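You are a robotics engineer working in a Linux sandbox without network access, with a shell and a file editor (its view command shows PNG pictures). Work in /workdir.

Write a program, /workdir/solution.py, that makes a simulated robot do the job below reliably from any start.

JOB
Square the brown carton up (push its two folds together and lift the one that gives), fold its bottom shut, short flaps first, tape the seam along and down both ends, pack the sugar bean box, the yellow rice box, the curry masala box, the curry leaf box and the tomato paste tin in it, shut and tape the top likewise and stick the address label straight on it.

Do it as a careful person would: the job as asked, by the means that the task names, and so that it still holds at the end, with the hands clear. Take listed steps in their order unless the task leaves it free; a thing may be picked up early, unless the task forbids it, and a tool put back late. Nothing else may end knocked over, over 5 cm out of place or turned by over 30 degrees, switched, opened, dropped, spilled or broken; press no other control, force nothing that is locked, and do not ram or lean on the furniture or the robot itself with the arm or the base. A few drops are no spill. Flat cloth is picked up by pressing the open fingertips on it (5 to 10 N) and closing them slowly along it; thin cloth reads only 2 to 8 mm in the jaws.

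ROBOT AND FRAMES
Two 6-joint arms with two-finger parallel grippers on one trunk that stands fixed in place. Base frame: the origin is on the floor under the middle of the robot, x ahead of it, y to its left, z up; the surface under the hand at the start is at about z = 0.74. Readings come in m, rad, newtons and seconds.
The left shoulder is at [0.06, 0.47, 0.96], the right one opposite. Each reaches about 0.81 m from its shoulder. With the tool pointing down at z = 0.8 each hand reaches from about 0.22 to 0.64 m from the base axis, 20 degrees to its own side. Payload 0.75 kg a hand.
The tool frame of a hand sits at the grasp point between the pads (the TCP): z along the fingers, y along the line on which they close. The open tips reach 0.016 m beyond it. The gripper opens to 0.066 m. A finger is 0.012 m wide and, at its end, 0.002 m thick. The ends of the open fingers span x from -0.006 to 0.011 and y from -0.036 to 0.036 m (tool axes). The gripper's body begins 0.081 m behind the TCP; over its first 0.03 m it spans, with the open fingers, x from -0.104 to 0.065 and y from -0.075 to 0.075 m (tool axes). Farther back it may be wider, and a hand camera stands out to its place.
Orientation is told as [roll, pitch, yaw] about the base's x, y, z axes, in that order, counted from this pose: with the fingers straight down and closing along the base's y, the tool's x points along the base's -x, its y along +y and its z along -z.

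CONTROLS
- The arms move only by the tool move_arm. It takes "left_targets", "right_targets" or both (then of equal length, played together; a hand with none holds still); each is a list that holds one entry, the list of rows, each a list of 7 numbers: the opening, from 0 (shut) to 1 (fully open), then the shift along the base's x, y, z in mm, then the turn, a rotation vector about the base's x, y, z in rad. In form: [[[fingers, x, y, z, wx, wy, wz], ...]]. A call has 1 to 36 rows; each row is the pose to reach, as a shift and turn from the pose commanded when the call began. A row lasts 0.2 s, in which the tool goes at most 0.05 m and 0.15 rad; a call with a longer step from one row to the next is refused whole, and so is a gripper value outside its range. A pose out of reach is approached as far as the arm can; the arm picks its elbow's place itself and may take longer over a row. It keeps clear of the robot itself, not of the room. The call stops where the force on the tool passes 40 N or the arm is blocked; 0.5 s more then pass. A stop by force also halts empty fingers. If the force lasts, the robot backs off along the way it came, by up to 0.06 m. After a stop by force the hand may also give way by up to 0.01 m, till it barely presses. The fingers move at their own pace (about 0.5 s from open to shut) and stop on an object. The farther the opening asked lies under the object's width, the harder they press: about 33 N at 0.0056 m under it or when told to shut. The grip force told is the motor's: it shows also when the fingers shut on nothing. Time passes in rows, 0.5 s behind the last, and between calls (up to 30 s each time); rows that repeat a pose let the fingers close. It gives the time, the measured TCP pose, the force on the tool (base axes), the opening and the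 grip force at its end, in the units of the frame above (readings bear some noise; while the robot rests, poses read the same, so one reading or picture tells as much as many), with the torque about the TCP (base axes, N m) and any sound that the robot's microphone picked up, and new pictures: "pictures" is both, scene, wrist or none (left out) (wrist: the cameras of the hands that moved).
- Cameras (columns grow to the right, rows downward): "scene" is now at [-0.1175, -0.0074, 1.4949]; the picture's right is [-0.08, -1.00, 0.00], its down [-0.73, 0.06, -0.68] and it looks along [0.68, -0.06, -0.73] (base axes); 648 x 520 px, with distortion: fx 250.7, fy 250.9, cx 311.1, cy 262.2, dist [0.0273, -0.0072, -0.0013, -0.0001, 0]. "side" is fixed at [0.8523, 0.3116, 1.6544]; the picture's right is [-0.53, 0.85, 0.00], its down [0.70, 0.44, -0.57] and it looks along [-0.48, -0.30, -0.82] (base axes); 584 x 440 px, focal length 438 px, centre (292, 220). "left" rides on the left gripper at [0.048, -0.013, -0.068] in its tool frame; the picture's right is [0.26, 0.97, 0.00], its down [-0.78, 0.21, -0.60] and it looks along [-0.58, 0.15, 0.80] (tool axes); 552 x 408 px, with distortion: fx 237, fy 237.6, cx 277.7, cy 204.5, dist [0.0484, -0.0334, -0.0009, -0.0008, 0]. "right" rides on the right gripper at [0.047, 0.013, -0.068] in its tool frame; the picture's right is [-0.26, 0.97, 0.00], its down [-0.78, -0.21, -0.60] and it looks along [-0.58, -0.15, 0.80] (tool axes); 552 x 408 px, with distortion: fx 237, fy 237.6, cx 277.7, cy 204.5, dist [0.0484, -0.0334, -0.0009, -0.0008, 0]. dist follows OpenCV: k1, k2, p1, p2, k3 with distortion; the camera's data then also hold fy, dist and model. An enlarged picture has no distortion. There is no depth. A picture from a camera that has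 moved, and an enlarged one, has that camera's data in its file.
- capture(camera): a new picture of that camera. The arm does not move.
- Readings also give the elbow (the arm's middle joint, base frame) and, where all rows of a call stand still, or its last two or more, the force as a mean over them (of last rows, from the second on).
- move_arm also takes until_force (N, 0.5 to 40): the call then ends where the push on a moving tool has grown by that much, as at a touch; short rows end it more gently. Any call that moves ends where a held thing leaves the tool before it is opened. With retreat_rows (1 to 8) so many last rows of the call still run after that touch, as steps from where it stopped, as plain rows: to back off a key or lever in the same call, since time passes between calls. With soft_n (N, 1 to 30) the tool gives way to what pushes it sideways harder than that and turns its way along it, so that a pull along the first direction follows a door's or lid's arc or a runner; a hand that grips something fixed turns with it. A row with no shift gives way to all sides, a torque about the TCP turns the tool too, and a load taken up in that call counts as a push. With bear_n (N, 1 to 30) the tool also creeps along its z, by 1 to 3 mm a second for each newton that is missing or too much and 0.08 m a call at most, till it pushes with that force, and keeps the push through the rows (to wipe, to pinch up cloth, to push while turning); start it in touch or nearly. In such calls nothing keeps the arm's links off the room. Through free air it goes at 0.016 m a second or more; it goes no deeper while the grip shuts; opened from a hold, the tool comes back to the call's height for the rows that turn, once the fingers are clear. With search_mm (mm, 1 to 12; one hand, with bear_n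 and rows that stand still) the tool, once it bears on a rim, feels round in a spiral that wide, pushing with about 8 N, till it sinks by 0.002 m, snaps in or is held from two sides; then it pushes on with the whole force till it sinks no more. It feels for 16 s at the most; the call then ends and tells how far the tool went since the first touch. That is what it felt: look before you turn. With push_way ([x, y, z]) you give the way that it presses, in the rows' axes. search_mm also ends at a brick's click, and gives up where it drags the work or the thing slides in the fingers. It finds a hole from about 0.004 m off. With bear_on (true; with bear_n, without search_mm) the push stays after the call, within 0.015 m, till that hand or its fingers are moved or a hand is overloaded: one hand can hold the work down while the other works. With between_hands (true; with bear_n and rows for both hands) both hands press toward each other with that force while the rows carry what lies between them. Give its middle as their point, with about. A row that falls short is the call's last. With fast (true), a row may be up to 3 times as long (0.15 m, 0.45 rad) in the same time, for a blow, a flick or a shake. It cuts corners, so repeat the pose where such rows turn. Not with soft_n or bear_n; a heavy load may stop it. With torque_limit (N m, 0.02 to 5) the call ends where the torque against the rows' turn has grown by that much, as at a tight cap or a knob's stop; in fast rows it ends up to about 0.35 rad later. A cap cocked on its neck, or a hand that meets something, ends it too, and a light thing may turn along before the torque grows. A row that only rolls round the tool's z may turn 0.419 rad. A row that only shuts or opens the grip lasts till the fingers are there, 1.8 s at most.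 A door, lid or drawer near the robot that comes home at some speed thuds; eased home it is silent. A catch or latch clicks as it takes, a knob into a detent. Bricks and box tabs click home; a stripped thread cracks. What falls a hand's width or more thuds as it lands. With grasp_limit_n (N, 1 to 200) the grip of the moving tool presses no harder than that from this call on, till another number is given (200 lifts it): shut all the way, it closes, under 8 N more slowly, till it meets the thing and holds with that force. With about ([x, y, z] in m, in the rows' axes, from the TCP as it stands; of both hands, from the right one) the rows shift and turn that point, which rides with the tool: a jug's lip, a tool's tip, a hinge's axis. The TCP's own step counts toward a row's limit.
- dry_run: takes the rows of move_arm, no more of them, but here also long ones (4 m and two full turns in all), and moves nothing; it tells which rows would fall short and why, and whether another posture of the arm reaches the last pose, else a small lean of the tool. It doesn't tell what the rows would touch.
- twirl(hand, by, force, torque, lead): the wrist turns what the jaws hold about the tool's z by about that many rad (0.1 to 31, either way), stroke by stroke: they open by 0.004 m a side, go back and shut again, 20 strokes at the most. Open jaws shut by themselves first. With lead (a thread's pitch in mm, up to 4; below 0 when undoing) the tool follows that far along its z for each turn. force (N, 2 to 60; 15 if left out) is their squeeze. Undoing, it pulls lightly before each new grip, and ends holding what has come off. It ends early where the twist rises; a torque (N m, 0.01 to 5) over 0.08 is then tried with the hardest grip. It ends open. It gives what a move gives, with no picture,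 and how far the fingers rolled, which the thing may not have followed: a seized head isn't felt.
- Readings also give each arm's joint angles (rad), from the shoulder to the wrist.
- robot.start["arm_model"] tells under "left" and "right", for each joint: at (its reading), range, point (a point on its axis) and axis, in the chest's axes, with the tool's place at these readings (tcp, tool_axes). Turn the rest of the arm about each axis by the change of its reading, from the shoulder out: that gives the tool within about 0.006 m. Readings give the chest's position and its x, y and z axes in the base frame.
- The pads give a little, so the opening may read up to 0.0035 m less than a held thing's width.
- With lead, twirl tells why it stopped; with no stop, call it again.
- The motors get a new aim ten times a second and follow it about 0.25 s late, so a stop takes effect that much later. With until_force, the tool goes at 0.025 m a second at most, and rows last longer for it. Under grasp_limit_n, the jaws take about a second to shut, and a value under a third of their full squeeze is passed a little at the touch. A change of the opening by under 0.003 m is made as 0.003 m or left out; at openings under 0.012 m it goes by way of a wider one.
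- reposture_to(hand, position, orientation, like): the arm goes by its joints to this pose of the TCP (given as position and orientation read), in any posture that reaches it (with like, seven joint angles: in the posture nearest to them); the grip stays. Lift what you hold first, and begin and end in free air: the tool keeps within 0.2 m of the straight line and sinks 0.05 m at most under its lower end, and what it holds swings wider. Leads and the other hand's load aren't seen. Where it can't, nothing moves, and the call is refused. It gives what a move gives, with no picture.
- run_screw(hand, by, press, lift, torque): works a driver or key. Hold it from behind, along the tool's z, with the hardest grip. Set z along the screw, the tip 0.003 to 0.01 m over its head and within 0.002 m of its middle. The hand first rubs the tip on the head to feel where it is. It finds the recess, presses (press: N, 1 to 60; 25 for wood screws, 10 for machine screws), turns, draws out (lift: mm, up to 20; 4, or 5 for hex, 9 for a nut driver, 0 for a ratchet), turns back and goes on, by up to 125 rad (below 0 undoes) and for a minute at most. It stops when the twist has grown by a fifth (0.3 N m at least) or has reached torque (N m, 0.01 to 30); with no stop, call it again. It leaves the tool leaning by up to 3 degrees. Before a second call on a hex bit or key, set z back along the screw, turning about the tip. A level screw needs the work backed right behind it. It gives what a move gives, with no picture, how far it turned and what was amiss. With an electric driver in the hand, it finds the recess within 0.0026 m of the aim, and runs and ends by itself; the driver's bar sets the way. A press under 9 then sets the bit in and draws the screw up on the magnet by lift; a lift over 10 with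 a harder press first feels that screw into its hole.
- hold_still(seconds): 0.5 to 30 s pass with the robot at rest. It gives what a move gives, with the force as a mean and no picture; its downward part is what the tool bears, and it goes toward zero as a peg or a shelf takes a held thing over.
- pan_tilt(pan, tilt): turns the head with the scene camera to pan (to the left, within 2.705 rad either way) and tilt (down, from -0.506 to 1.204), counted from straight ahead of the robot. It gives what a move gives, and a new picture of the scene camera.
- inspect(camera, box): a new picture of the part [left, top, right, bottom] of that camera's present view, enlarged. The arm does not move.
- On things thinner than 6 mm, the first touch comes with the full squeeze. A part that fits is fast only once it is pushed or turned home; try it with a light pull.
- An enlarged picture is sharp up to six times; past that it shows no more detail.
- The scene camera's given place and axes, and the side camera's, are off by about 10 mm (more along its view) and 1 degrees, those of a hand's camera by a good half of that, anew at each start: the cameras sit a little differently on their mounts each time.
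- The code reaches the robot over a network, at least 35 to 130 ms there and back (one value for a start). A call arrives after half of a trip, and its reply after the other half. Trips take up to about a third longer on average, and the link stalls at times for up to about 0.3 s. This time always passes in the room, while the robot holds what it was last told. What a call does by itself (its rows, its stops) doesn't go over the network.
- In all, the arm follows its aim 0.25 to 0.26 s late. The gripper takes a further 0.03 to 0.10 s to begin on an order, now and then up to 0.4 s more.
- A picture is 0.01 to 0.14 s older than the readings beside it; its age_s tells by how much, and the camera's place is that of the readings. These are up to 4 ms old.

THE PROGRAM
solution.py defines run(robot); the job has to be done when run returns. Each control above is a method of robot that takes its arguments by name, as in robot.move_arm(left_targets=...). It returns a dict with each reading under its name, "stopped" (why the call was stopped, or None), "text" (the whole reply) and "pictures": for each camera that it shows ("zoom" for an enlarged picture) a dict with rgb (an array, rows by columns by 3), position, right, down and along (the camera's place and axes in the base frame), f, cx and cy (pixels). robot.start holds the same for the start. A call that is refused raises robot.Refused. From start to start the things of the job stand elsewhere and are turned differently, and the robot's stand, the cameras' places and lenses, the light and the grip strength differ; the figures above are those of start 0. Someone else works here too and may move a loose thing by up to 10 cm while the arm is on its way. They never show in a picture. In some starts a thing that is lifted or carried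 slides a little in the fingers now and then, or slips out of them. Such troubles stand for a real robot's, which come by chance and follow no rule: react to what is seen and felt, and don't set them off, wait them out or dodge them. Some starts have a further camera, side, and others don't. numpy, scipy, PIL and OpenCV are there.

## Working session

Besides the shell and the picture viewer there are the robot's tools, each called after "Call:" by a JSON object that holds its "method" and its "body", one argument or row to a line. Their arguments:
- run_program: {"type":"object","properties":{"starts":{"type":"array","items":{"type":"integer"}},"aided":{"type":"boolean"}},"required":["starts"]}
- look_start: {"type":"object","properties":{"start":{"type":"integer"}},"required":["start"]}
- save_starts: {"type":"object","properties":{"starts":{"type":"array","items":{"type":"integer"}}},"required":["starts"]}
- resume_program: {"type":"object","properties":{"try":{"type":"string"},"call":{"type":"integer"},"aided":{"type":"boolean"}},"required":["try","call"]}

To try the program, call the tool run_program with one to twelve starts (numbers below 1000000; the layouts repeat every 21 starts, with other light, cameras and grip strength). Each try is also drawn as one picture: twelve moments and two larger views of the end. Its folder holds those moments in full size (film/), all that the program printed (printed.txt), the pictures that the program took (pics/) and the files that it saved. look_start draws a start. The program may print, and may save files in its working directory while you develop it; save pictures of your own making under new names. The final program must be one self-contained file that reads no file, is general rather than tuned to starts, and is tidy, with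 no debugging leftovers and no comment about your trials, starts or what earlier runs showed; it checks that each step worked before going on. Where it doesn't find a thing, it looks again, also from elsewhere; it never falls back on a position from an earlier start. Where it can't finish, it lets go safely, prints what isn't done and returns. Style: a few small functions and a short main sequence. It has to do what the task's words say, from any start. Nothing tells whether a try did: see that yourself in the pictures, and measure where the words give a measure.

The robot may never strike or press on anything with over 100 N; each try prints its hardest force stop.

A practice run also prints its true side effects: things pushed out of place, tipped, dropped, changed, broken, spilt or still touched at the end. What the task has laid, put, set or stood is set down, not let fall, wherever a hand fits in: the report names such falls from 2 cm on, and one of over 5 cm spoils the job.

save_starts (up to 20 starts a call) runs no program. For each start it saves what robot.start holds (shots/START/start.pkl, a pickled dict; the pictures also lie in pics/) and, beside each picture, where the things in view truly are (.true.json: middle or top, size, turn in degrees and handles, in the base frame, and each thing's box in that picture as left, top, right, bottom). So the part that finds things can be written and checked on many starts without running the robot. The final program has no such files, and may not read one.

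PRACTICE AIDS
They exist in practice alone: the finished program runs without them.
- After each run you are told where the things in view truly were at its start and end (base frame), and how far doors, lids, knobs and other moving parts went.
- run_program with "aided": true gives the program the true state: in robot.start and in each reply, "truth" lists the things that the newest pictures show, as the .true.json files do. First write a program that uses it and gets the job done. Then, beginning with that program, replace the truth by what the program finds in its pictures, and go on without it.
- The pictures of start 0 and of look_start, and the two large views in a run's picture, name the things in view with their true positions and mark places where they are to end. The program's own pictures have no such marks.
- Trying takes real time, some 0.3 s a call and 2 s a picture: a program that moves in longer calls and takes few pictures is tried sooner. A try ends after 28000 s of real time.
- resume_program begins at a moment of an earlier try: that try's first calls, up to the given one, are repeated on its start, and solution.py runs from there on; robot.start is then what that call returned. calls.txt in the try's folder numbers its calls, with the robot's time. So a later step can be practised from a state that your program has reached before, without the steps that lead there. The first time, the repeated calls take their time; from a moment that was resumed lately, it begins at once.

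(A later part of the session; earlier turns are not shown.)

```bash
cd /workdir && cat dev/eyes.py dev/dbg.py dev/job.py; cat b.sh l.sh
```

```text
# ---------------------------------------------------------------- looking

class Eyes:
    """The cameras, with their true places as far as they are known."""

    def __init__(self, rig):
        self.rig = rig
        self.whole = View(rig.robot.start['pictures']['scene'])
        self.white = {'scene': table_colour([self.whole])}
        self.fix = {name: np.zeros(6) for name in ('scene', 'left', 'right')}
        self.mount = {}
        for arm in rig.arms:
            view = View(rig.robot.start['pictures'][arm.name])
            self.mount[arm.name] = (arm.read_R.T @ (view.position - arm.read_p), arm.read_R.T @ view.axes)

    def on_head(self, view, fix):
        return view.placed(view.position + fix[:3], turn(fix[3:]) @ view.axes)

    def on_hand(self, view, name, p, R, fix):
        position, axes = self.mount[name]
        return view.placed(p + R @ (position + fix[:3]), R @ turn(fix[3:]) @ axes)

    def scene(self, at=SPOT, half=0.3):
        """The scene camera's view, enlarged to so many metres either side of a point."""
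        whole = self.on_head(self.whole, self.fix['scene'])
        middle, reach = whole.project(at), half * whole.scale(at) * whole.size / whole.size[0]
        box = np.r_[np.maximum(middle - reach, 0), np.minimum(middle + reach, whole.size)]
        view = View(self.rig.call('inspect', camera='scene', box=[int(b) for b in box])['pictures']['zoom'])
        return self.on_head(view, self.fix['scene']).balance(self.white['scene'])

    def hand(self, arm):
        view = View(self.rig.call('capture', camera=arm.name)['pictures'][arm.name])
        view = self.on_hand(view, arm.name, arm.p, arm.R, self.fix[arm.name])
        return view.balance(self.white[arm.name]) if arm.name in self.white else view

    def aimed(self, arm, target, along, distance, up):
        """The tool pose at which the hand's camera looks at a point."""
        position, axes = self.mount[arm.name]
        R = tool(along, -up) @ axes.T
        return target - distance * unit(along) - R @ position, R


def park(rig, *arms):
    for arm in arms or rig.arms:
        p = vec(0.33, -0.42 * arm.side, 1.05)
        rig.anchor(arm, p, DOWN, joints_for(arm.side, p, DOWN))


def survey(rig, eyes, arm, middle, dice, count=12):
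    """Pictures of the flat carton from varied postures of one arm, each with its joint readings."""
    postures = []
    for _ in range(20000):
        along = heading(dice.uniform(0, 2 * np.pi)) * dice.uniform(0, 1.3) - Z
        p, R = eyes.aimed(arm, middle + vec(*dice.uniform(-0.05, 0.05, 2), 0), along, dice.uniform(0.27, 0.38), dice.randn(3))
        q = joints_for(arm.side, p, R)
        if len(postures) >= count / 2:
            q = wrap(q * [1, 1, 1, 1, -1, 1] + [0, 0, 0, np.pi, 0, np.pi])
        if arm.margin(q) > 0.15 and all(0.15 < at[0] < 0.52 and at[1] * arm.side < 0.15 and at[2] > 0.95
                                        for at in (p, p - 0.2 * R[:, 2])):
            postures.append(q)
        if len(postures) == count:
            break
    shots = []
    while postures:
        q = postures.pop(int(np.argmin([norm(q - arm.q) for q in postures])))
        try:
            rig.anchor(arm, *chain(arm.side, q)[:2], q)
        except rig.robot.Refused:
            continue
        shots.append((eyes.hand(arm), arm, arm.q - arm.offset))
    park(rig, arm)
    white = eyes.white.setdefault(arm.name, table_colour([view for view, _, _ in shots]))
    return [(view.balance(white), arm, q) for view, arm, q in shots]


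def locate_flat(eyes):
    view = eyes.scene(half=0.5)
    guess = find_flat(view)
    view = eyes.scene(on_table([0.085 * X], guess)[0], 0.3)
    return fit([view], [card_mask(view)], lambda x: on_table(FLAT, x), guess, vec(0.03, 0.03, 0.1))[0], view


def calibrate(rig, eyes):
    """Find the joints' and cameras' true zero from views of the flat carton."""
    dice = np.random.RandomState(0)
    for _ in range(3):
        pose, scene = locate_flat(eyes)
        shots = [shot for arm in rig.arms for shot in survey(rig, eyes, arm, on_table([0.085 * X], pose)[0], dice)]
        if norm((locate_flat(eyes)[0] - pose) * [1, 1, 0.2]) > 0.003:
            continue

        def place(x):
            fix = dict(zip(rig.arms, x[9:].reshape(2, 12)))
            return [eyes.on_head(scene, x[3:9])] + [
                eyes.on_hand(view, arm.name, *chain(arm.side, q + fix[arm][:6])[:2], fix[arm][6:]) for view, arm, q in shots]

        views = [scene] + [view for view, _, _ in shots]
        spread = np.r_[0.03, 0.03, 0.1, [0.012] * 3, [0.02] * 3, ([0.04] * 6 + [0.005] * 3 + [0.008] * 3) * 2]
        x, support = fit(views, [card_mask(v) for v in views], lambda x: on_table(FLAT, x), np.r_[pose, np.zeros(30)],
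                         spread, (0.08, 0.05, 0.03, 0.015, 0.008, 0.004, 0.003), place)
        log('calibration', round(support, 2), len(shots), x[:3])
        if support > 0.5:
            eyes.fix['scene'] = x[3:9]
            for arm, fix in zip(rig.arms, x[9:].reshape(2, 12)):
                arm.rezero(fix[:6])
                eyes.fix[arm.name] = fix[6:]
            return
    raise Failed('the flat carton was not seen well enough')


def locate(eyes, shape, guess, spread):
    """Fit a shape of the carton to the scene camera's view."""
    view = eyes.scene(np.concatenate(shape(guess)).mean(0), 0.3)
    x, support = fit([view], [card_mask(view)], shape, guess, spread, (0.06, 0.03, 0.015, 0.008, 0.004))
    draw(view, f'fit{eyes.rig.n:03d}', shape(x)); eyes.rig.keep(view, 'box', x=x); log('locate', x[:2].round(4), np.degrees(x[2:]).round(1), round(support, 2)); eyes.rig.ang()
    return x, support
# ---- development helpers
import pickle, os
from scipy.optimize import least_squares
np.set_printoptions(precision=4, suppress=True, linewidth=200)
_log=open('log.txt','w',buffering=1)
def log(*a): print(*a,file=_log)
class DRig(Rig):
    def __init__(s,robot,ck=None):
        s.T={}; s.n=0; s.k={}; s.eyes=None
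        Rig.__init__(s,robot)
        if ck:
            d=pickle.load(open('/workdir/runs/'+ck+'.pkl','rb')); e=d.pop('eyes',None); d.pop('cams',None)
            s.left.__dict__.update(d.pop('left')); s.right.__dict__.update(d.pop('right')); s.__dict__.update(d)
            if e:
                s.eyes=Eyes.__new__(Eyes); s.eyes.__dict__.update(e); s.eyes.rig=s; v=View.__new__(View); v.__dict__.update(e['whole']); s.eyes.whole=v
        else: s.eyes=Eyes(s)
    def note(s,r):
        s.last=r; s.t=r.get('t',getattr(s,'t',0))
        for t in r.get('truth') or []: s.T[t['name'].replace('brown carton ','')]=t
        if r.get('stopped'): log(f'[{s.n}]  STOP',r['stopped'][:130])
        extra=[l for l in r['text'].split('\n') if not l.startswith(('left_','right_','t:','chest','head','left joints','right joints','stop')) and 'times; it' not in l and l and l!='taken']
        if extra: log(f'[{s.n}]  text:',str(extra)[:200])
        return Rig.note(s,r)
    def call(s,name,**kw):
        s.n+=1; return Rig.call(s,name,**kw)
    def play(s,rows,**o):
        ok=Rig.play(s,rows,**o)
        if ok:
            with open('joint.txt','a') as f:
                for a in rows:
                    p,R,pts,ax=chain(a.side,a.q); J=np.r_[np.cross(ax,p-pts).T,ax.T]; tau=-J.T@np.r_[a.force,s.last[a.name+'_torque']]
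                    print(s.n,a.side,*a.observed_lead(),*tau,*a.terms(a.q,a.way)[1],*a.way,file=f)
        return ok
    def show(s,tag='',*hs):
        for h in hs or s.arms:
            log(f'[{s.n}] {tag} {h.name[0]} p{np.round(h.p,3)} dp{np.round((h.p-h.aim_p)*1000).astype(int)} dR{np.round(np.degrees(rotvec(h.R@h.aim_R.T)),1)} f{np.round(h.force).astype(int)} w{h.width} q{np.round(h.q,1)}')
    def snap(s,cam='scene'): return s.call('capture',camera=cam)
    def zoom(s,p,half): return s.eyes.scene(p,half)
    def ang(s,tag=''):
        sh=lambda n:''.join(w[0] if w!='back' else 'k' for w in n.split()[2:])
        log(f'[{s.n}]',tag,' '.join(sorted(f"{sh(t['name'])}={t['now']:.0f}" for t in s.last.get('truth',[]) if 'now' in t)),*[(t['centre'],t['yaw'],t['tilt']) for t in s.last.get('truth',[]) if t['name']=='brown carton'])
    def thing(s,name):
        t=[t for t in s.last.get('truth',[]) if name in t['name']]
        log(f'[{s.n}]',name,[[a.get(k) for k in ('centre','yaw','tilt')] for a in t])
    def save(s):
        d=dict(s.__dict__); d.pop('robot'); d.pop('last'); d.pop('arms'); d['left']=s.left.__dict__; d['right']=s.right.__dict__
        if s.eyes: e=d['eyes']=dict(s.eyes.__dict__); e.pop('rig'); e['whole']={k:v for k,v in s.eyes.whole.__dict__.items() if k!='rgb'}
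        pickle.dump(d,open(f'ck{s.n}.pkl','wb')); log('checkpoint',s.n)
    def keep(s,view,tag,**kw):
        d={k:v for k,v in view.__dict__.items() if k not in('hue','saturation','value')}; d['rgb']=np.uint8(d['rgb'].round())
        pickle.dump(dict(view=d,white=s.eyes.white,truth=s.last.get('truth'),**kw),open(f'v{s.n:03d}_{tag}.pkl','wb'))
def draw(v,name,parts=None,mask=None):
    im=np.clip(v.rgb*1.2,0,255).astype(np.uint8)[...,::-1].copy()
    if mask is not None: cv2.drawContours(im,cv2.findContours(np.uint8(mask),cv2.RETR_LIST,cv2.CHAIN_APPROX_NONE)[0],-1,(0,255,0),1)
    if parts is not None:
        for p in v.project(outline(v,parts)[0]@np.concatenate(parts)): cv2.circle(im,tuple(int(a) for a in p),1,(255,0,255),-1)
    cv2.imwrite(name+'.png',im)


# ---------------------------------------------------------------- the carton

def camera_up(along, closing, up=Z):
    """Of the two tool postures for these directions, the one with the hand's camera on the given side."""
    return min((tool(along, s * closing) for s in (1, -1)), key=lambda R: R[:, 0] @ up)


def by_tip(tip, R, x=0.005):
    """The tool pose that puts the fingertips at a point; x picks a place across their 12 mm."""
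    return tip - R @ vec(x, 0, 0.0165), R


def lag(arm, way):
    """How far the arm is held back in a direction; it presses with about 1.2 N for each millimetre."""
    return (arm.aim_p - arm.p) @ way


def nail(arm, at, u, lean=18):
    """The pose that sets the edge of the shut fingertips against a fold of the lying carton."""
    n = np.cross(Z, u)
    return by_tip(at, camera_up(rot(n, arm.side * lean) @ -Z, n, arm.side * u), 0.011)


def push_folds(rig, eyes, push, higher):
    """Push on both folds of the flat carton, just where its layers meet; gives its pose."""
    for _ in range(4):
        pose = locate_flat(eyes)[0]
        u = heading(pose[2])
        fold = dict(zip(rig.arms, on_table([vec(-0.12, -0.02, 0), vec(0.29, -0.02, 0)], pose)))

        def beside(arm, out, up):
            return nail(arm, fold[arm] + arm.side * out * u + up * Z, u)

        for a in rig.arms:
            rig.reach(a, [beside(a, -0.03, 0.06), beside(a, 0, 0)], 0, height=0.95)
        if norm((locate_flat(eyes)[0] - pose) * [1, 1, 0.2]) < 0.005:
            break
        park(rig)
    rig.move({rig.left: [beside(rig.left, *at) for at in ((-0.03, 0.017), (0.024, 0.017), (0.009, 0.014))],
              rig.right: [beside(rig.right, 0.009, up) for up in (0.06, 0.03, 0.012)]}, speed=0.06)
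    rig.move({a: [beside(a, 0.009, 0)] for a in rig.arms}, speed=0.03)
    rig.show('down')
    level = {rig.left: rig.left.p[2] + 0.0003, rig.right: rig.right.p[2] + 0.0052 + higher}
    rig.move({a: [(vec(*a.aim_p[:2], level[a] + 0.002),), (vec(*a.aim_p[:2], level[a]),)] for a in rig.arms}, speed=0.03)
    rig.settle(*rig.arms, within=0.0007)
    for _ in range(12):
        held = np.mean([lag(a, -a.side * u) for a in rig.arms])
        log(round(held, 4), [float(round(a.p[2] - level[a], 4)) for a in rig.arms], rig.left.force, rig.right.force)
        if held > push - 0.001:
            break
        step = min(push - held + 0.001, 0.004 if held < 0.005 else 0.008)
        rig.move({a: [(a.aim_p - a.side * u * step + (level[a] - a.p[2]) * Z,)] for a in rig.arms}, speed=0.03)
    rig.show('push')
    return pose


def square_up(rig, eyes):
    """Push the folds together, lift the right one and bend the walls past square, so that they spring back to it."""
    left, right = rig.arms
    for push, higher in ((0.014, 0), (0.018, 0.0015)):
        pose = push_folds(rig, eyes, push, higher)
        u = heading(pose[2])
        start = {a: a.p + a.R @ vec(0.011, 0, 0.0165) for a in rig.arms}

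        def slope(degrees):
            return u * np.cos(np.radians(degrees)) + Z * np.sin(np.radians(degrees))

        def pushing(d):
            slide = np.interp(d, (25, 85), (0, 0.05)) * u
            stop = np.interp(d, (30, 85), (0, 0.02)) * slope(d) + np.interp(d, (2, 15, 40), (push, push, 0.003)) * u
            press = np.interp(d, (2, 15, 40, 70, 85, 135), (push, push, 0.005, 0.006, 0.009, 0.008))
            corner = WIDTH * (slope(d) - slope(2)) - press * slope(np.interp(d, (0, 60, 85, 135), (0, 30, 75, 120)))
            return {left: nail(left, start[left] + slide + stop + 0.002 * Z, u, np.interp(d, (15, 85), (18, 33))),
                    right: nail(right, start[right] + slide + corner, u)}

        def bend(arms, *angles, speed=0.06):
            return rig.move({a: [pushing(d)[a] for d in angles] for a in arms}, speed=speed, spin=0.4)

        for d in (6, 10, 15): bend(rig.arms, d, speed=0.03); rig.snap(); rig.ang()
        bend(rig.arms, 22, speed=0.03)
        rig.show('22')
        x, support = locate(eyes, tube, np.r_[pose, np.radians(22)], vec(0.01, 0.02, 0.1, 0.2))
        if x[3] > np.radians(17) and support > 0.35:
            break
        rig.move({a: [(a.aim_p + 0.022 * a.side * u,), (a.aim_p + 0.022 * a.side * u + 0.06 * Z,)] for a in rig.arms}, speed=0.05)
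        park(rig)
    else:
        raise Failed('the carton did not open')
    bend(rig.arms, *np.linspace(30, 87, 8))
    rig.show('87'); rig.snap(); rig.ang()
    rig.shift(left, 0.08 * Z - 0.09 * u)
    park(rig, left)
    bend([right], *np.linspace(94, 135, 6))
    rig.show('135', right); rig.snap(); rig.ang()
    rig.call('hold_still', seconds=12)
    bend([right], *np.linspace(128, 100, 4))
    rig.shift(right, 0.06 * Z + 0.03 * u, speed=0.08)
    park(rig, right)
    return locate(eyes, tube, np.r_[pose[:2] + 0.05 * u[:2], pose[2], np.pi / 2], vec(0.03, 0.04, 0.15, 0.3))[0]
#!/bin/bash
cd /workdir; cat dev/core.py dev/vision.py dev/eyes.py dev/dbg.py "$@" > solution.py && python3 -m py_compile solution.py
#!/bin/bash
# l.sh [width] [count]
for d in $(ls -d /workdir/runs/* | tail -${2:-1}); do echo $(basename $d) $(date +%H:%M); cut -c1-${1:-170} $d/log.txt; done
```

```bash
cd /workdir && cat dev/job_old.py; cat dev/f2.py dev/f3.py
```

```text
LENGTH, WIDTH, WALL, FLAP = 0.24, 0.17, 0.10, 0.085
SPOT = vec(0.35, -0.02, TABLE)


def camera_up(along, closing, up=Z):
    """Of the two tool postures for these directions, the one with the hand's camera on the given side."""
    return min((tool(along, s * closing) for s in (1, -1)), key=lambda R: R[:, 0] @ up)


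def stand_up(rig, centre, u, spot):
    """Pinch the short bottom flaps of the lying tube and stand it on its top flaps, with its length along x."""
    n = np.cross(Z, u)
    yaw = -np.degrees(np.arctan2(u[0], -u[1]))
    R = camera_up(rot(u, -33) @ n, u)
    hold = {a: a.side * u * LENGTH / 2 - 0.114 * n + 0.035 * Z for a in rig.arms}

    def carried(arm, share, clear, twist=0):
        Q = rot(Z, yaw * share + twist) @ rot(u, -90 * share)
        middle = centre + (spot - 0.04 * X * (1 - twist / 70) - centre) * share
        middle[2] = TABLE + clear + 0.136 * np.sin(share * np.pi / 2) + 0.087 * np.cos(share * np.pi / 2)
        return middle + Q @ hold[arm], Q @ R

    steps = [(s, 0.055 - 0.04 * s) for s in np.linspace(0, 1, 7)] + [(1, 0)]
    twists = [carried(rig.left, 1, 0, t) for t in np.linspace(0, 70, 10)]
    for arm in rig.arms:
        p = centre + hold[arm]
        way = [(p - 0.06 * R[:, 2], R), (p, R)] + [carried(arm, *s) for s in steps]
        rig.reach(arm, way + twists * (arm is rig.left), 0.6)
    rig.move({a: [(centre + hold[a],)] for a in rig.arms}, speed=0.06, free=True)
    rig.settle(*rig.arms)
    rig.move({a: [(None, None, 0)] for a in rig.arms}, hold=4)
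    rig.move({a: [carried(a, *s) for s in steps] for a in rig.arms}, speed=0.1, spin=0.5)
    rig.show()
    rig.go(rig.right, grip=0.5, hold=2)
    rig.shift(rig.right, -0.06 * rig.right.aim_R[:, 2], speed=0.08)
    rig.shift(rig.right, vec(-0.05, -0.15, 0.05))
    rig.move({rig.left: twists}, speed=0.1, spin=0.5)
    rig.go(rig.left, grip=0.5, hold=2)
    rig.shift(rig.left, -0.06 * rig.left.aim_R[:, 2], speed=0.08)


def fold_pair(rig, hinges, angle, seconds):
    """Fold two facing flaps in at once and hold them.

    hinges gives each arm a point of its hinge, the outward way, and the tool axes for an angle of the flap."""
    def pose(arm, degrees, off=0.005):
        point, out, axes = hinges[arm]
        t, R = np.radians(degrees), axes(degrees)
        r = np.interp(degrees, (55, 100), (0.07, 0.045))
        tip = point + r * (Z * np.cos(t) - out * np.sin(t)) + off * (out * np.cos(t) + Z * np.sin(t))
        return tip - 0.016 * R[:, 2], R

    angles = np.linspace(0, angle, 12)
    for arm in hinges:
        rig.reach(arm, [pose(arm, 0, 0.03)] + [pose(arm, a) for a in angles], 0, height=pose(arm, 0)[0][2] + 0.045)
    if not rig.move({arm: [pose(arm, a) for a in angles] for arm in hinges}, speed=0.08):
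        raise Failed('a hand was stopped while folding')
    rig.snap('scene'); rig.ang('held'); rig.show()
    rig.call('hold_still', seconds=seconds)
    rig.move({arm: [pose(arm, a) for a in np.linspace(angle, 30, 6)] + [(pose(arm, 0)[0] + 0.04 * Z,)]
              for arm in hinges}, speed=0.1)


def fold_flaps(rig, top, m):
    """Fold the short flaps in until they stay, then crease the long ones; top is the middle of the rim."""
    w = np.cross(m, Z)
    low = top - 0.004 * Z

    def far(angle):
        lean = np.interp(angle, (0, 45, 90), (0.2, 0.33, 0.25)) * m - np.interp(angle, (0, 15, 45), (0.35, 0.3, 0)) * w
        return camera_up(-Z - lean, w, -m)

    fold_pair(rig, {rig.left: (low + m * LENGTH / 2, m, lambda angle: camera_up(-Z - np.interp(angle, (60, 130), (0.5, 0.1)) * m, w, m)),
                    rig.right: (low - m * LENGTH / 2, -m, far)}, 162, 8)
    rig.snap('scene'); rig.ang('short'); rig.save(); top,m=rim_truth(rig); w=np.cross(m,Z)
    fold_pair(rig, {a: (top - a.side * w * WIDTH / 2, -a.side * w, lambda _, a=a: camera_up(-Z + 0.8 * a.side * w, m, -a.side * w))
                    for a in rig.arms}, 93, 8)
    rig.snap('scene'); rig.ang('long'); rig.save()
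def run(robot):
    g=DRig(robot,'048_start0/ck56'); eyes=g.eyes
    g.k['tube']=square_up(g,eyes); g.save()
def run(robot):
    g=DRig(robot,'048_start15/ck56'); eyes=g.eyes; L,R=g.arms
    cam=eyes.on_head(eyes.whole,eyes.fix['scene']); p=vec(.3,-.05,1.12); d=unit(p-cam.position); z=unit(np.cross(d,Z)); z*=np.sign(z[1]); up=np.cross(d,z)
    g.go(R,grip=0); ims=[]
    for closing,grip in ((d,0),(up,0),(up,.5)):
        Rt=min((tool(z,s*closing) for s in(1,-1)),key=lambda r:-R.posture([(p,r)])[1]); g.anchor(R,p,Rt,R.posture([(p,Rt)])[0]); g.go(R,grip=grip,hold=2)
        v=eyes.scene(R.p-.04*R.R[:,2],.09); k=0 if closing is d else 1
        a,b=np.meshgrid(np.arange(-.125,.03,.0004),np.arange(-.11,.085,.0004))
        im=np.clip(sample(v.rgb,v.project(R.p+a[...,None]*R.R[:,2]+b[...,None]*R.R[:,k]))*1.8,0,255).astype(np.uint8)[...,::-1].copy()
        for x in np.arange(-.12,.03,.02):
            for y in np.arange(-.1,.09,.02): cv2.circle(im,(int(round((x+.125)/.0004)),int(round((y+.11)/.0004))),2,(0,0,255) if abs(x)+abs(y)<1e-6 else (0,255,0),-1)
        ims.append(im)
    cv2.imwrite('side.png',np.hstack(ims))
```

```bash
cd /workdir && cat dev/gun.py dev/tt.py dev/box.py dev/fake.py; cat tmp/o.py
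```

```text
ROLLER=vec(.232,-.036,0)
def gun_truth(g):
    t=g.T['red tape gun']; a=np.radians(t['yaw']); d=vec(np.cos(a),np.sin(a),0)
    return vec(*t['handles'][0])+d*.005,np.column_stack([d,np.cross(Z,d),Z])
def take_gun(g,beta,at,flip=1,deep=.006):
    R=g.right; H,G=gun_truth(g); d,e,s=G.T; b=np.radians(beta)
    Rt=tool(-Z*np.cos(b)+d*np.sin(b),flip*e); p=H+d*at-Z*deep
    g.anchor(R,p+Z*.12,Rt); g.go(R,p+Z*.05,free=True); g.go(R,p,speed=.08,free=True); g.show('at',R)
    g.go(R,grip=0,hold=4); g.show('shut',R); g.k['home']=(p,Rt)
    g.k['A']=R.R.T@G; g.k['t']=R.R.T@(H+G@ROLLER-R.p)
def gun_pose(g,roller,m,alpha):
    a=np.radians(alpha); d=-Z*np.cos(a)-m*np.sin(a); e=-m*np.cos(a)+Z*np.sin(a)
    Rt=np.column_stack([d,e,np.cross(d,e)])@g.k['A'].T
    return roller-Rt@g.k['t'],Rt
def gun_state(g,tag=''):
    t=g.T['red tape gun']; R=g.right; G=R.R@g.k['A']; H=R.p+R.R@g.k['t']-G@ROLLER
    log(tag,'handle',(G.T@(vec(*t['handles'][0])-H)*1000).round(),'centre',(G.T@(vec(*t['centre'])-H)*1000).round(),'tilt',t['tilt'],'f',R.force.round(),'w',R.width)
def gun_measure(g):
    """re-estimate the pivot of the gun in the hand from truth"""
    g.snap('scene'); t=g.T['red tape gun']; R=g.right
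    A0,t0,c0,h0=g.k['gun0']; obs=[R.R.T@(vec(*t['centre'])-R.p),R.R.T@(vec(*t['handles'][0])-R.p)]
    f=lambda x:np.r_[rot(Y,x[0])@c0+x[1:]-obs[0],rot(Y,x[0])@h0+x[1:]-obs[1],x[1:]*.05]
    x=least_squares(f,np.zeros(4)).x; g.k['A']=rot(Y,x[0])@A0; g.k['t']=rot(Y,x[0])@t0+x[1:]; log('pivot',x.round(4),np.abs(f(x)).max().round(4))
def take_gun2(g,beta=28,at=.045,deep=.006):
    R=g.right; g.snap('scene'); H,G=gun_truth(g); d,e,s=G.T; b=np.radians(beta); t=g.T['red tape gun']
    Rt=tool(-Z*np.cos(b)+d*np.sin(b),e); p=H+d*at-Z*deep
    g.reach(R,[(p+Z*.06,Rt),(p,Rt)],1.,height=1.); g.go(R,p,speed=.08,free=True); g.settle(R)
    g.go(R,grip=0,hold=4); g.show('shut',R); g.k['home']=(p,Rt); loc=lambda v:R.R.T@(vec(*v)-R.p)
    g.k['A']=R.R.T@G; g.k['t']=loc(H+G@ROLLER); g.k['gun0']=(g.k['A'],g.k['t'],loc(t['centre']),loc(t['handles'][0]))
    R.load=(4.,loc(t['centre'])); g.go(R,p+Z*.12,speed=.1); gun_measure(g)
def tape_way(top,m,press=.004):
    """roller centres and lean"""
    r=.0125-press; far=top-m*.122+Z*.0025; near=top+m*.122+Z*.0025
    arc=lambda c,a:c+r*(Z*np.cos(np.radians(a))+m*np.sin(np.radians(a)))
    return dict(off=(far-m*.04-Z*.055,5),start=(far-m*r-Z*.055,5),up=(far-m*r-Z*.02,5),c1=(arc(far,-90),5),c2=(arc(far,-45),10),c3=(arc(far,0),15),mid=(arc(far,0)+m*.09,20),
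      late=(arc(near,0)-m*.07,35),e1=(arc(near,0),52),e2=(arc(near,45),55),e3=(arc(near,90),55),down=(arc(near,90)-Z*.055,55))

def take_gun3(g,beta=44,at=.04,deep=.006):
    R=g.right; g.snap('scene'); H,G=gun_truth(g); d,e,s=G.T; t=g.T['red tape gun']; p=H+d*at-Z*deep
    for tilt in (0,2,-2,4,-4,6,-6):
        Rt=rot(d,tilt)@tool(rot(e,-beta)@-Z,-e); way=[(p+Z*.05,Rt),(p,Rt)]
        if R.posture(way)[1]>.025: break
    log('tilt',tilt,R.posture(way))
    g.reach(R,way,1.,height=.95); g.go(R,p,speed=.08,free=True); g.settle(R)
    g.go(R,grip=0,hold=4); g.show('shut',R); g.k['home']=(p,Rt); g.snap('scene'); H,G=gun_truth(g); t=g.T['red tape gun']; loc=lambda v:R.R.T@(vec(*v)-R.p)
    g.k['A']=R.R.T@G; g.k['t']=loc(H+G@ROLLER); g.k['gun0']=(g.k['A'],g.k['t'],loc(t['centre']),loc(t['handles'][0]))
    R.load=(4.,loc(t['centre'])); g.go(R,p+Z*.05,speed=.06); gun_measure(g); g.show('lift',R)
def tape_tools(g):
    L,R=g.arms; far,m=g.k['far']; w=np.cross(m,Z); B=np.array([m,w,Z])
    def to(along,up,a,pic=False,speed=.04,say=True,side=0):
        c=far+m*along+Z*up+w*(.003+side); ok=g.go(R,*gun_pose(g,c,m,a),speed=speed,spin=.4,hold=1); roller=R.p+R.R@g.k['t']
        if pic: g.zoom('scene',roller,pic)
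        if say: log(g.n,round(along,3),round(up,3),a,(B@(roller-c)*1000).round(),(B@R.force).round(),[(t['centre'],t['yaw']) for t in g.last['truth'] if t['name']=='brown carton'] if pic else '')
    return far,m,w,to
def box_truth(g,snap=True):
    if snap: g.snap('scene')
    T={t['name'].replace('brown carton ',''):t for t in g.last['truth']}
    if 'back wall' in T:
        t=T['back wall']; c=vec(*t['centre']); b=unit(t['axis']); u=vec(*t['pivot'])-c; u=unit(u-b*(u@b)); w=np.cross(u,b)
        if 'brown carton' in T:
            if w@(c-vec(*T['brown carton']['centre']))<0: w=-w
            return (c+vec(*T['brown carton']['centre']))/2,u,w,b
        return c-.085*w,u,w,b
    for n,s in (('left wall',1),('right wall',-1)):
        if n in T:
            t=T[n]; c=vec(*t['centre']); b=unit(t['axis']); w=s*(vec(*t['pivot'])-c); w=unit(w-b*(w@b)); u=np.cross(b,w)
            return c+s*.12*u,u,w,b
    raise Failed(str(list(T)))
def clamp_pose(side,at,axis,up,tilt,gap,roll):
    t=np.radians(tilt); R=tool(-side*axis*np.cos(t)-up*np.sin(t),roll*np.cross(axis,up))
    return at+side*axis*(.122+gap+.0085*abs(np.sin(t)))-R@vec(.0025,0,.016),R
def clamp_turn(g,A0,axis,degrees,A1,high,tilts,yaw=0,sq=.016,grip=1.):
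    """Press both hands on the end walls at A0 (axis: left to right), roll the box away from the robot, set it down with that point at A1."""
    L,R=g.arms
    def pose(a,f,z,gap,roll):
        Q=rot(Z,yaw*f)@rot(-axis,degrees*f); at=A0+(A1-A0)*f; at[2]=z
        return clamp_pose(a.side,at,Q@axis,Q@Z,tilts[0]+f*(tilts[1]-tilts[0]),gap,roll)
    n=int(abs(degrees)/15)
    way=[(0,A0[2])]+[(k/n,max(A0[2]+.02,high-.04) if k==0 else high) for k in range(n+1)]+[(1,A1[2])]
    roll={}
    for a in g.arms:
        m={r:a.posture([pose(a,f,z,0,r) for f,z in way]) for r in (1,-1)}; log(a.name,m,{r:pose(a,0,1,0,r)[1][2,0].round(1) for r in m})
        roll[a]=max(m,key=lambda r:min(m[r][1],.25)-.1*pose(a,0,1,0,r)[1][2,0])
    for a in g.arms: g.reach(a,[pose(a,0,A0[2],.025,roll[a])]+[pose(a,f,z,0,roll[a]) for f,z in way],grip)
    g.move({a:[pose(a,0,A0[2],.012,roll[a])] for a in g.arms},speed=.05,free=True); g.settle(L,R); gap=0
    lag=lambda ax:sum(-a.side*(a.aim_p-a.p)@ax for a in g.arms)
    for k in range(6):
        g.move({a:[pose(a,0,A0[2],gap,roll[a])] for a in g.arms},speed=.03); log('lag',gap,round(lag(axis),4),L.force,R.force)
        if lag(axis)>sq-.003: break
        gap-=min(.006,(sq-lag(axis))/2)
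    g.snap('scene'); g.ang()
    for k in range(1,len(way),2):
        g.move({a:[pose(a,f,z,gap,roll[a]) for f,z in way[k:k+2]] for a in g.arms},speed=.1,spin=.5); f=way[k:k+2][-1][0]; ax=rot(Z,yaw*f)@axis; l=lag(ax); gap+=max(-.004,(l-sq)/3)
        o,u,w,b=box_truth(g); log('turn',f,'lag',round(l,4),o.round(3),u.round(2),b.round(2),L.q.round(1),R.q.round(1))
    g.move({a:[pose(a,1,A1[2],.03,roll[a])] for a in g.arms},speed=.06)
def rim_truth(g):
    O,u,w,b=box_truth(g); m=unit(u*[1,1,0]); m=m*-np.sign(m[0]); log('box',O.round(3),m.round(3)); return O+.05*Z,m
# offline reach check: python3 dev/fake.py  (exec this, then call job functions with FakeRig())
import builtins
def log(*a): print(*a)
class FakeRobot:
    Refused=RuntimeError
class FakeRig(Rig):
    def __init__(s):
        s.left,s.right=Arm('left',-1),Arm('right',1); s.arms=(s.left,s.right); s.k={}; s.worst=9; s.robot=FakeRobot()
        for a in s.arms: s.anchor(a,vec(.33,-.42*a.side,1.05),DOWN,np.zeros(6)+[.2,0,1.5,0,1.5,0]); a.force=np.zeros(3); a.width=.003
    def put(s,a,q):
        a.aim_at(q); a.q=q; a.p,a.R=a.aim_p,a.aim_R; m=a.margin(q)
        if m<s.worst: s.worst=m; s.where=(a.name,a.p.round(3),q.round(2))
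    def anchor(s,a,p=None,R=None,like=None): s.put(a,joints_for(a.side,a.aim_p if p is None else p,a.aim_R if R is None else R,a.q if like is None else like))
    def play(s,rows,**o):
        for a in rows:
            for q,g,w in rows[a]: s.put(a,q); a.grip=g
        return True
    def move(s,paths,**o): o['free']=False; return Rig.move(s,paths,**o)
    def settle(s,*a,**k): pass
    def call(s,*a,**k): pass
    def __getattr__(s,n):
        if n in('call','snap','ang','show','save','zoom','thing'): return lambda *a,**k:None
        raise AttributeError(n)
import copy,pickle,time,sys,glob,os
exec(open('dev/core.py').read()); exec(open('dev/vision.py').read())
np.set_printoptions(precision=3,suppress=True,linewidth=200)
def getv(f,cam='scene'):
    d=pickle.load(open(f,'rb')); v=View.__new__(View); v.__dict__.update(d['view']); v.rgb=np.float32(v.rgb); v.balance(d['white'][cam]); return v,d
def overlay(v,mask=None,parts=None):
    im=np.clip(v.rgb*1.2,0,255).astype(np.uint8)[...,::-1].copy()
    if mask is not None: cv2.drawContours(im,cv2.findContours(np.uint8(mask),cv2.RETR_LIST,cv2.CHAIN_APPROX_NONE)[0],-1,(0,255,0),1)
    if parts is not None:
        for p in v.project(outline(v,parts)[0]@np.concatenate(parts)): cv2.circle(im,tuple(int(a) for a in p),1,(255,0,255),-1)
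    return im
def sheet(ims,cols,W=480,name='tmp/m.png'):
    H=int(W*.76); ims=[cv2.resize(i,(W,H),interpolation=cv2.INTER_AREA) for i in ims]
    while len(ims)%cols: ims.append(ims[0]*0)
    cv2.imwrite(name,np.vstack([np.hstack(ims[i:i+cols]) for i in range(0,len(ims),cols)]))
```

View /workdir/start0/pics/000_scene.png

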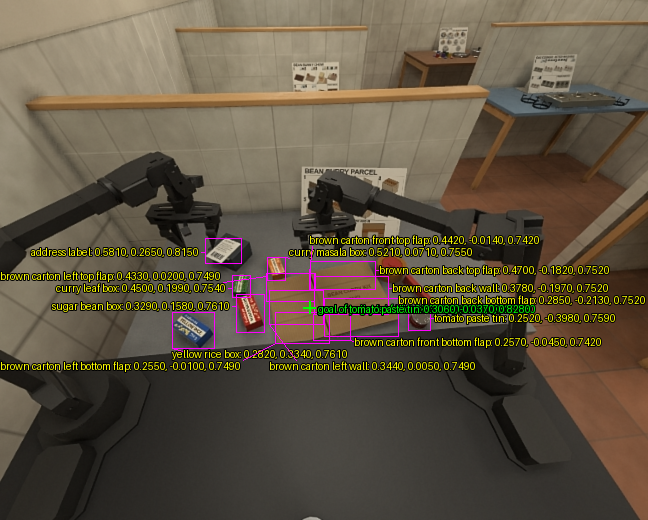

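View /workdir/start0/pics/000_side.png

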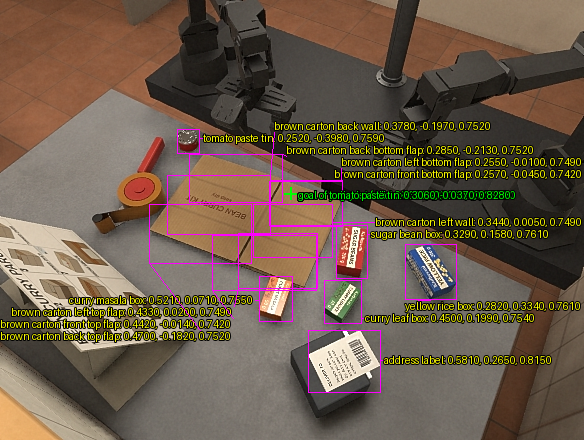

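```bash
cd /workdir && cat dev/e28.py dev/e31.py dev/e32.py dev/e24.py; cat mont.py
```

```text
def run(robot):
    g=DRig(robot,'037_start11/ck119'); L,R=g.arms
    top,m=rim_truth(g); g.shift(L,-Z*.005,speed=.03); w=np.cross(m,Z); far=top-m*.122+Z*.0025
    take_gun3(g); Rt=R.aim_R
    g.anchor(R,vec(.36,-.36,1.02),Rt,R.q); g.show('up',R); gun_measure(g)
    p,Ru=gun_pose(g,far-m*.04-Z*.045,m,3); q=R.posture([(p,Ru),gun_pose(g,far+m*.25,m,55)])[0]; p1=p+vec(-.05,-.17,.04)
    g.anchor(R,p1,Ru,joints_for(1,p1,Ru,q)); g.show('upright',R); gun_measure(g)
    g.go(R,*gun_pose(g,far-m*.04-Z*.045,m,3),speed=.1,free=True); g.settle(R); gun_measure(g); g.k['far']=far,m; g.save()
    g.zoom('scene',far+Z*.1,.2); g.snap('right')
def run(robot):
    g=DRig(robot,'041_start11/ck139'); L,R=g.arms; far,m,w,to=tape_tools(g)
    to(-.016,-.048,3,say=0); to(.012,-.048,3)
    to(.012,-.012,3); to(.012,-.001,5,say=0); to(.014,.002,8,say=0); to(.03,-.006,10,say=0); to(.08,-.006,10)
    g.shift(L,Z*.05,speed=.06); Rp=camera_up(-Z-.35*w,m,w); q=far+m*.055+w*.05-.016*Rp[:,2]; g.go(L,vec(.38,.3,1.02)); g.glide(L,q+Z*.06+w*.2,Rp)
    to(.16,-.006,15); to(.23,-.006,25)
    g.go(L,q+Z*.03,free=True); g.go(L,q-Z*.016,speed=.05); g.show('pin',L); g.save()
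    to(.245,-.004,30); to(.252,-.004,35); to(.254,-.012,45); to(.244,-.025,50); to(.238,-.035,50); to(.238,-.052,50,.14); g.save()
    for a in (44,38,32,26): to(.238,-.052,a)
    to(.29,-.045,35); to(.31,.03,50,.14); gun_measure(g)
def run(robot):
    g=DRig(robot,'045_start11/ck153'); L,R=g.arms; far,m,w,to=tape_tools(g)
    to(.255,-.004,25); to(.27,-.004,30); to(.272,-.008,45,.14); to(.262,-.02,50); to(.246,-.02,50); to(.238,-.025,50); to(.238,-.055,50,.14); g.save()
    for a in (44,38,32,26): to(.238,-.055,a)
    to(.29,-.045,35); to(.31,.03,50,.14); gun_measure(g)
def run(robot):
    g=DRig(robot,'033_start11/ck77'); L,R=g.arms
    top,m=rim_truth(g); fold_flaps(g,top,m)
    g.go(R,vec(.33,-.42,1.05),DOWN)
    top,m=rim_truth(g); w=np.cross(m,Z); Rt=camera_up(-Z-.3*m,w,m); p=top+m*.08-.016*Rt[:,2]
    g.reach(L,[(p+Z*.08,Rt),(p,Rt)],1.,height=1.04); g.zoom('scene',top,.2); g.snap('left')
    for z in (.03,.012,.003,-.003,-.009):
        g.go(L,p+Z*z,speed=.05); g.snap('scene'); g.ang(f'{z} {(L.p-p).round(3)} {L.force}')
    g.zoom('scene',top,.2); g.snap('left'); g.save()
import sys,glob,cv2,numpy as np,os
# mont.py run pattern cols width
run=sorted(glob.glob('/workdir/runs/*'),key=os.path.getmtime)[-1] if sys.argv[1]=='last' else glob.glob('/workdir/runs/'+sys.argv[1]+'*')[0]
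fs=[]
for pat in sys.argv[2].split(','): fs+=sorted(glob.glob(run+'/'+(pat if '/' in pat else 'pics/'+pat)+('' if pat.endswith('g') else '*.png')))
cols=int(sys.argv[3]) if len(sys.argv)>3 else 3; W=int(sys.argv[4]) if len(sys.argv)>4 else 480; H=int(W*.78)
ims=[]
if os.path.exists('/workdir/tmp/m.png'): os.remove('/workdir/tmp/m.png')
for f in fs:
    im=cv2.imread(f)
    if os.environ.get('UP') and os.path.exists(f[:-4]+'.json'):
        import json; c=json.load(open(f[:-4]+'.json')); c=c.get('camera',c) if isinstance(c.get('camera'),dict) else c
        a=np.degrees(np.arctan2(c['right'][2],-c['down'][2]))
        if abs(a)>8 and abs(c['along'][2])<.9: im=cv2.warpAffine(im,cv2.getRotationMatrix2D((im.shape[1]/2,im.shape[0]/2),a,1),im.shape[1::-1])
    k=min(W/im.shape[1],H/im.shape[0]); im=cv2.resize(im,None,fx=k,fy=k,interpolation=cv2.INTER_AREA)
    g=np.clip(110/max(im.mean(),1),1,1.8); im=np.clip(255*(im/255.)**(1/g**.8),0,255).astype(np.uint8)
    c=np.zeros((H,W,3),np.uint8); c[:im.shape[0],:im.shape[1]]=im[:H,:W]
    cv2.putText(c,os.path.basename(f)[:-4],(3,14),0,.5,(0,255,255),1); ims.append(c)
while len(ims)%cols: ims.append(np.zeros((H,W,3),np.uint8))
cv2.imwrite('/workdir/tmp/m.png',np.vstack([np.hstack(ims[i:i+cols]) for i in range(0,len(ims),cols)])); print(run,len(fs))
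```

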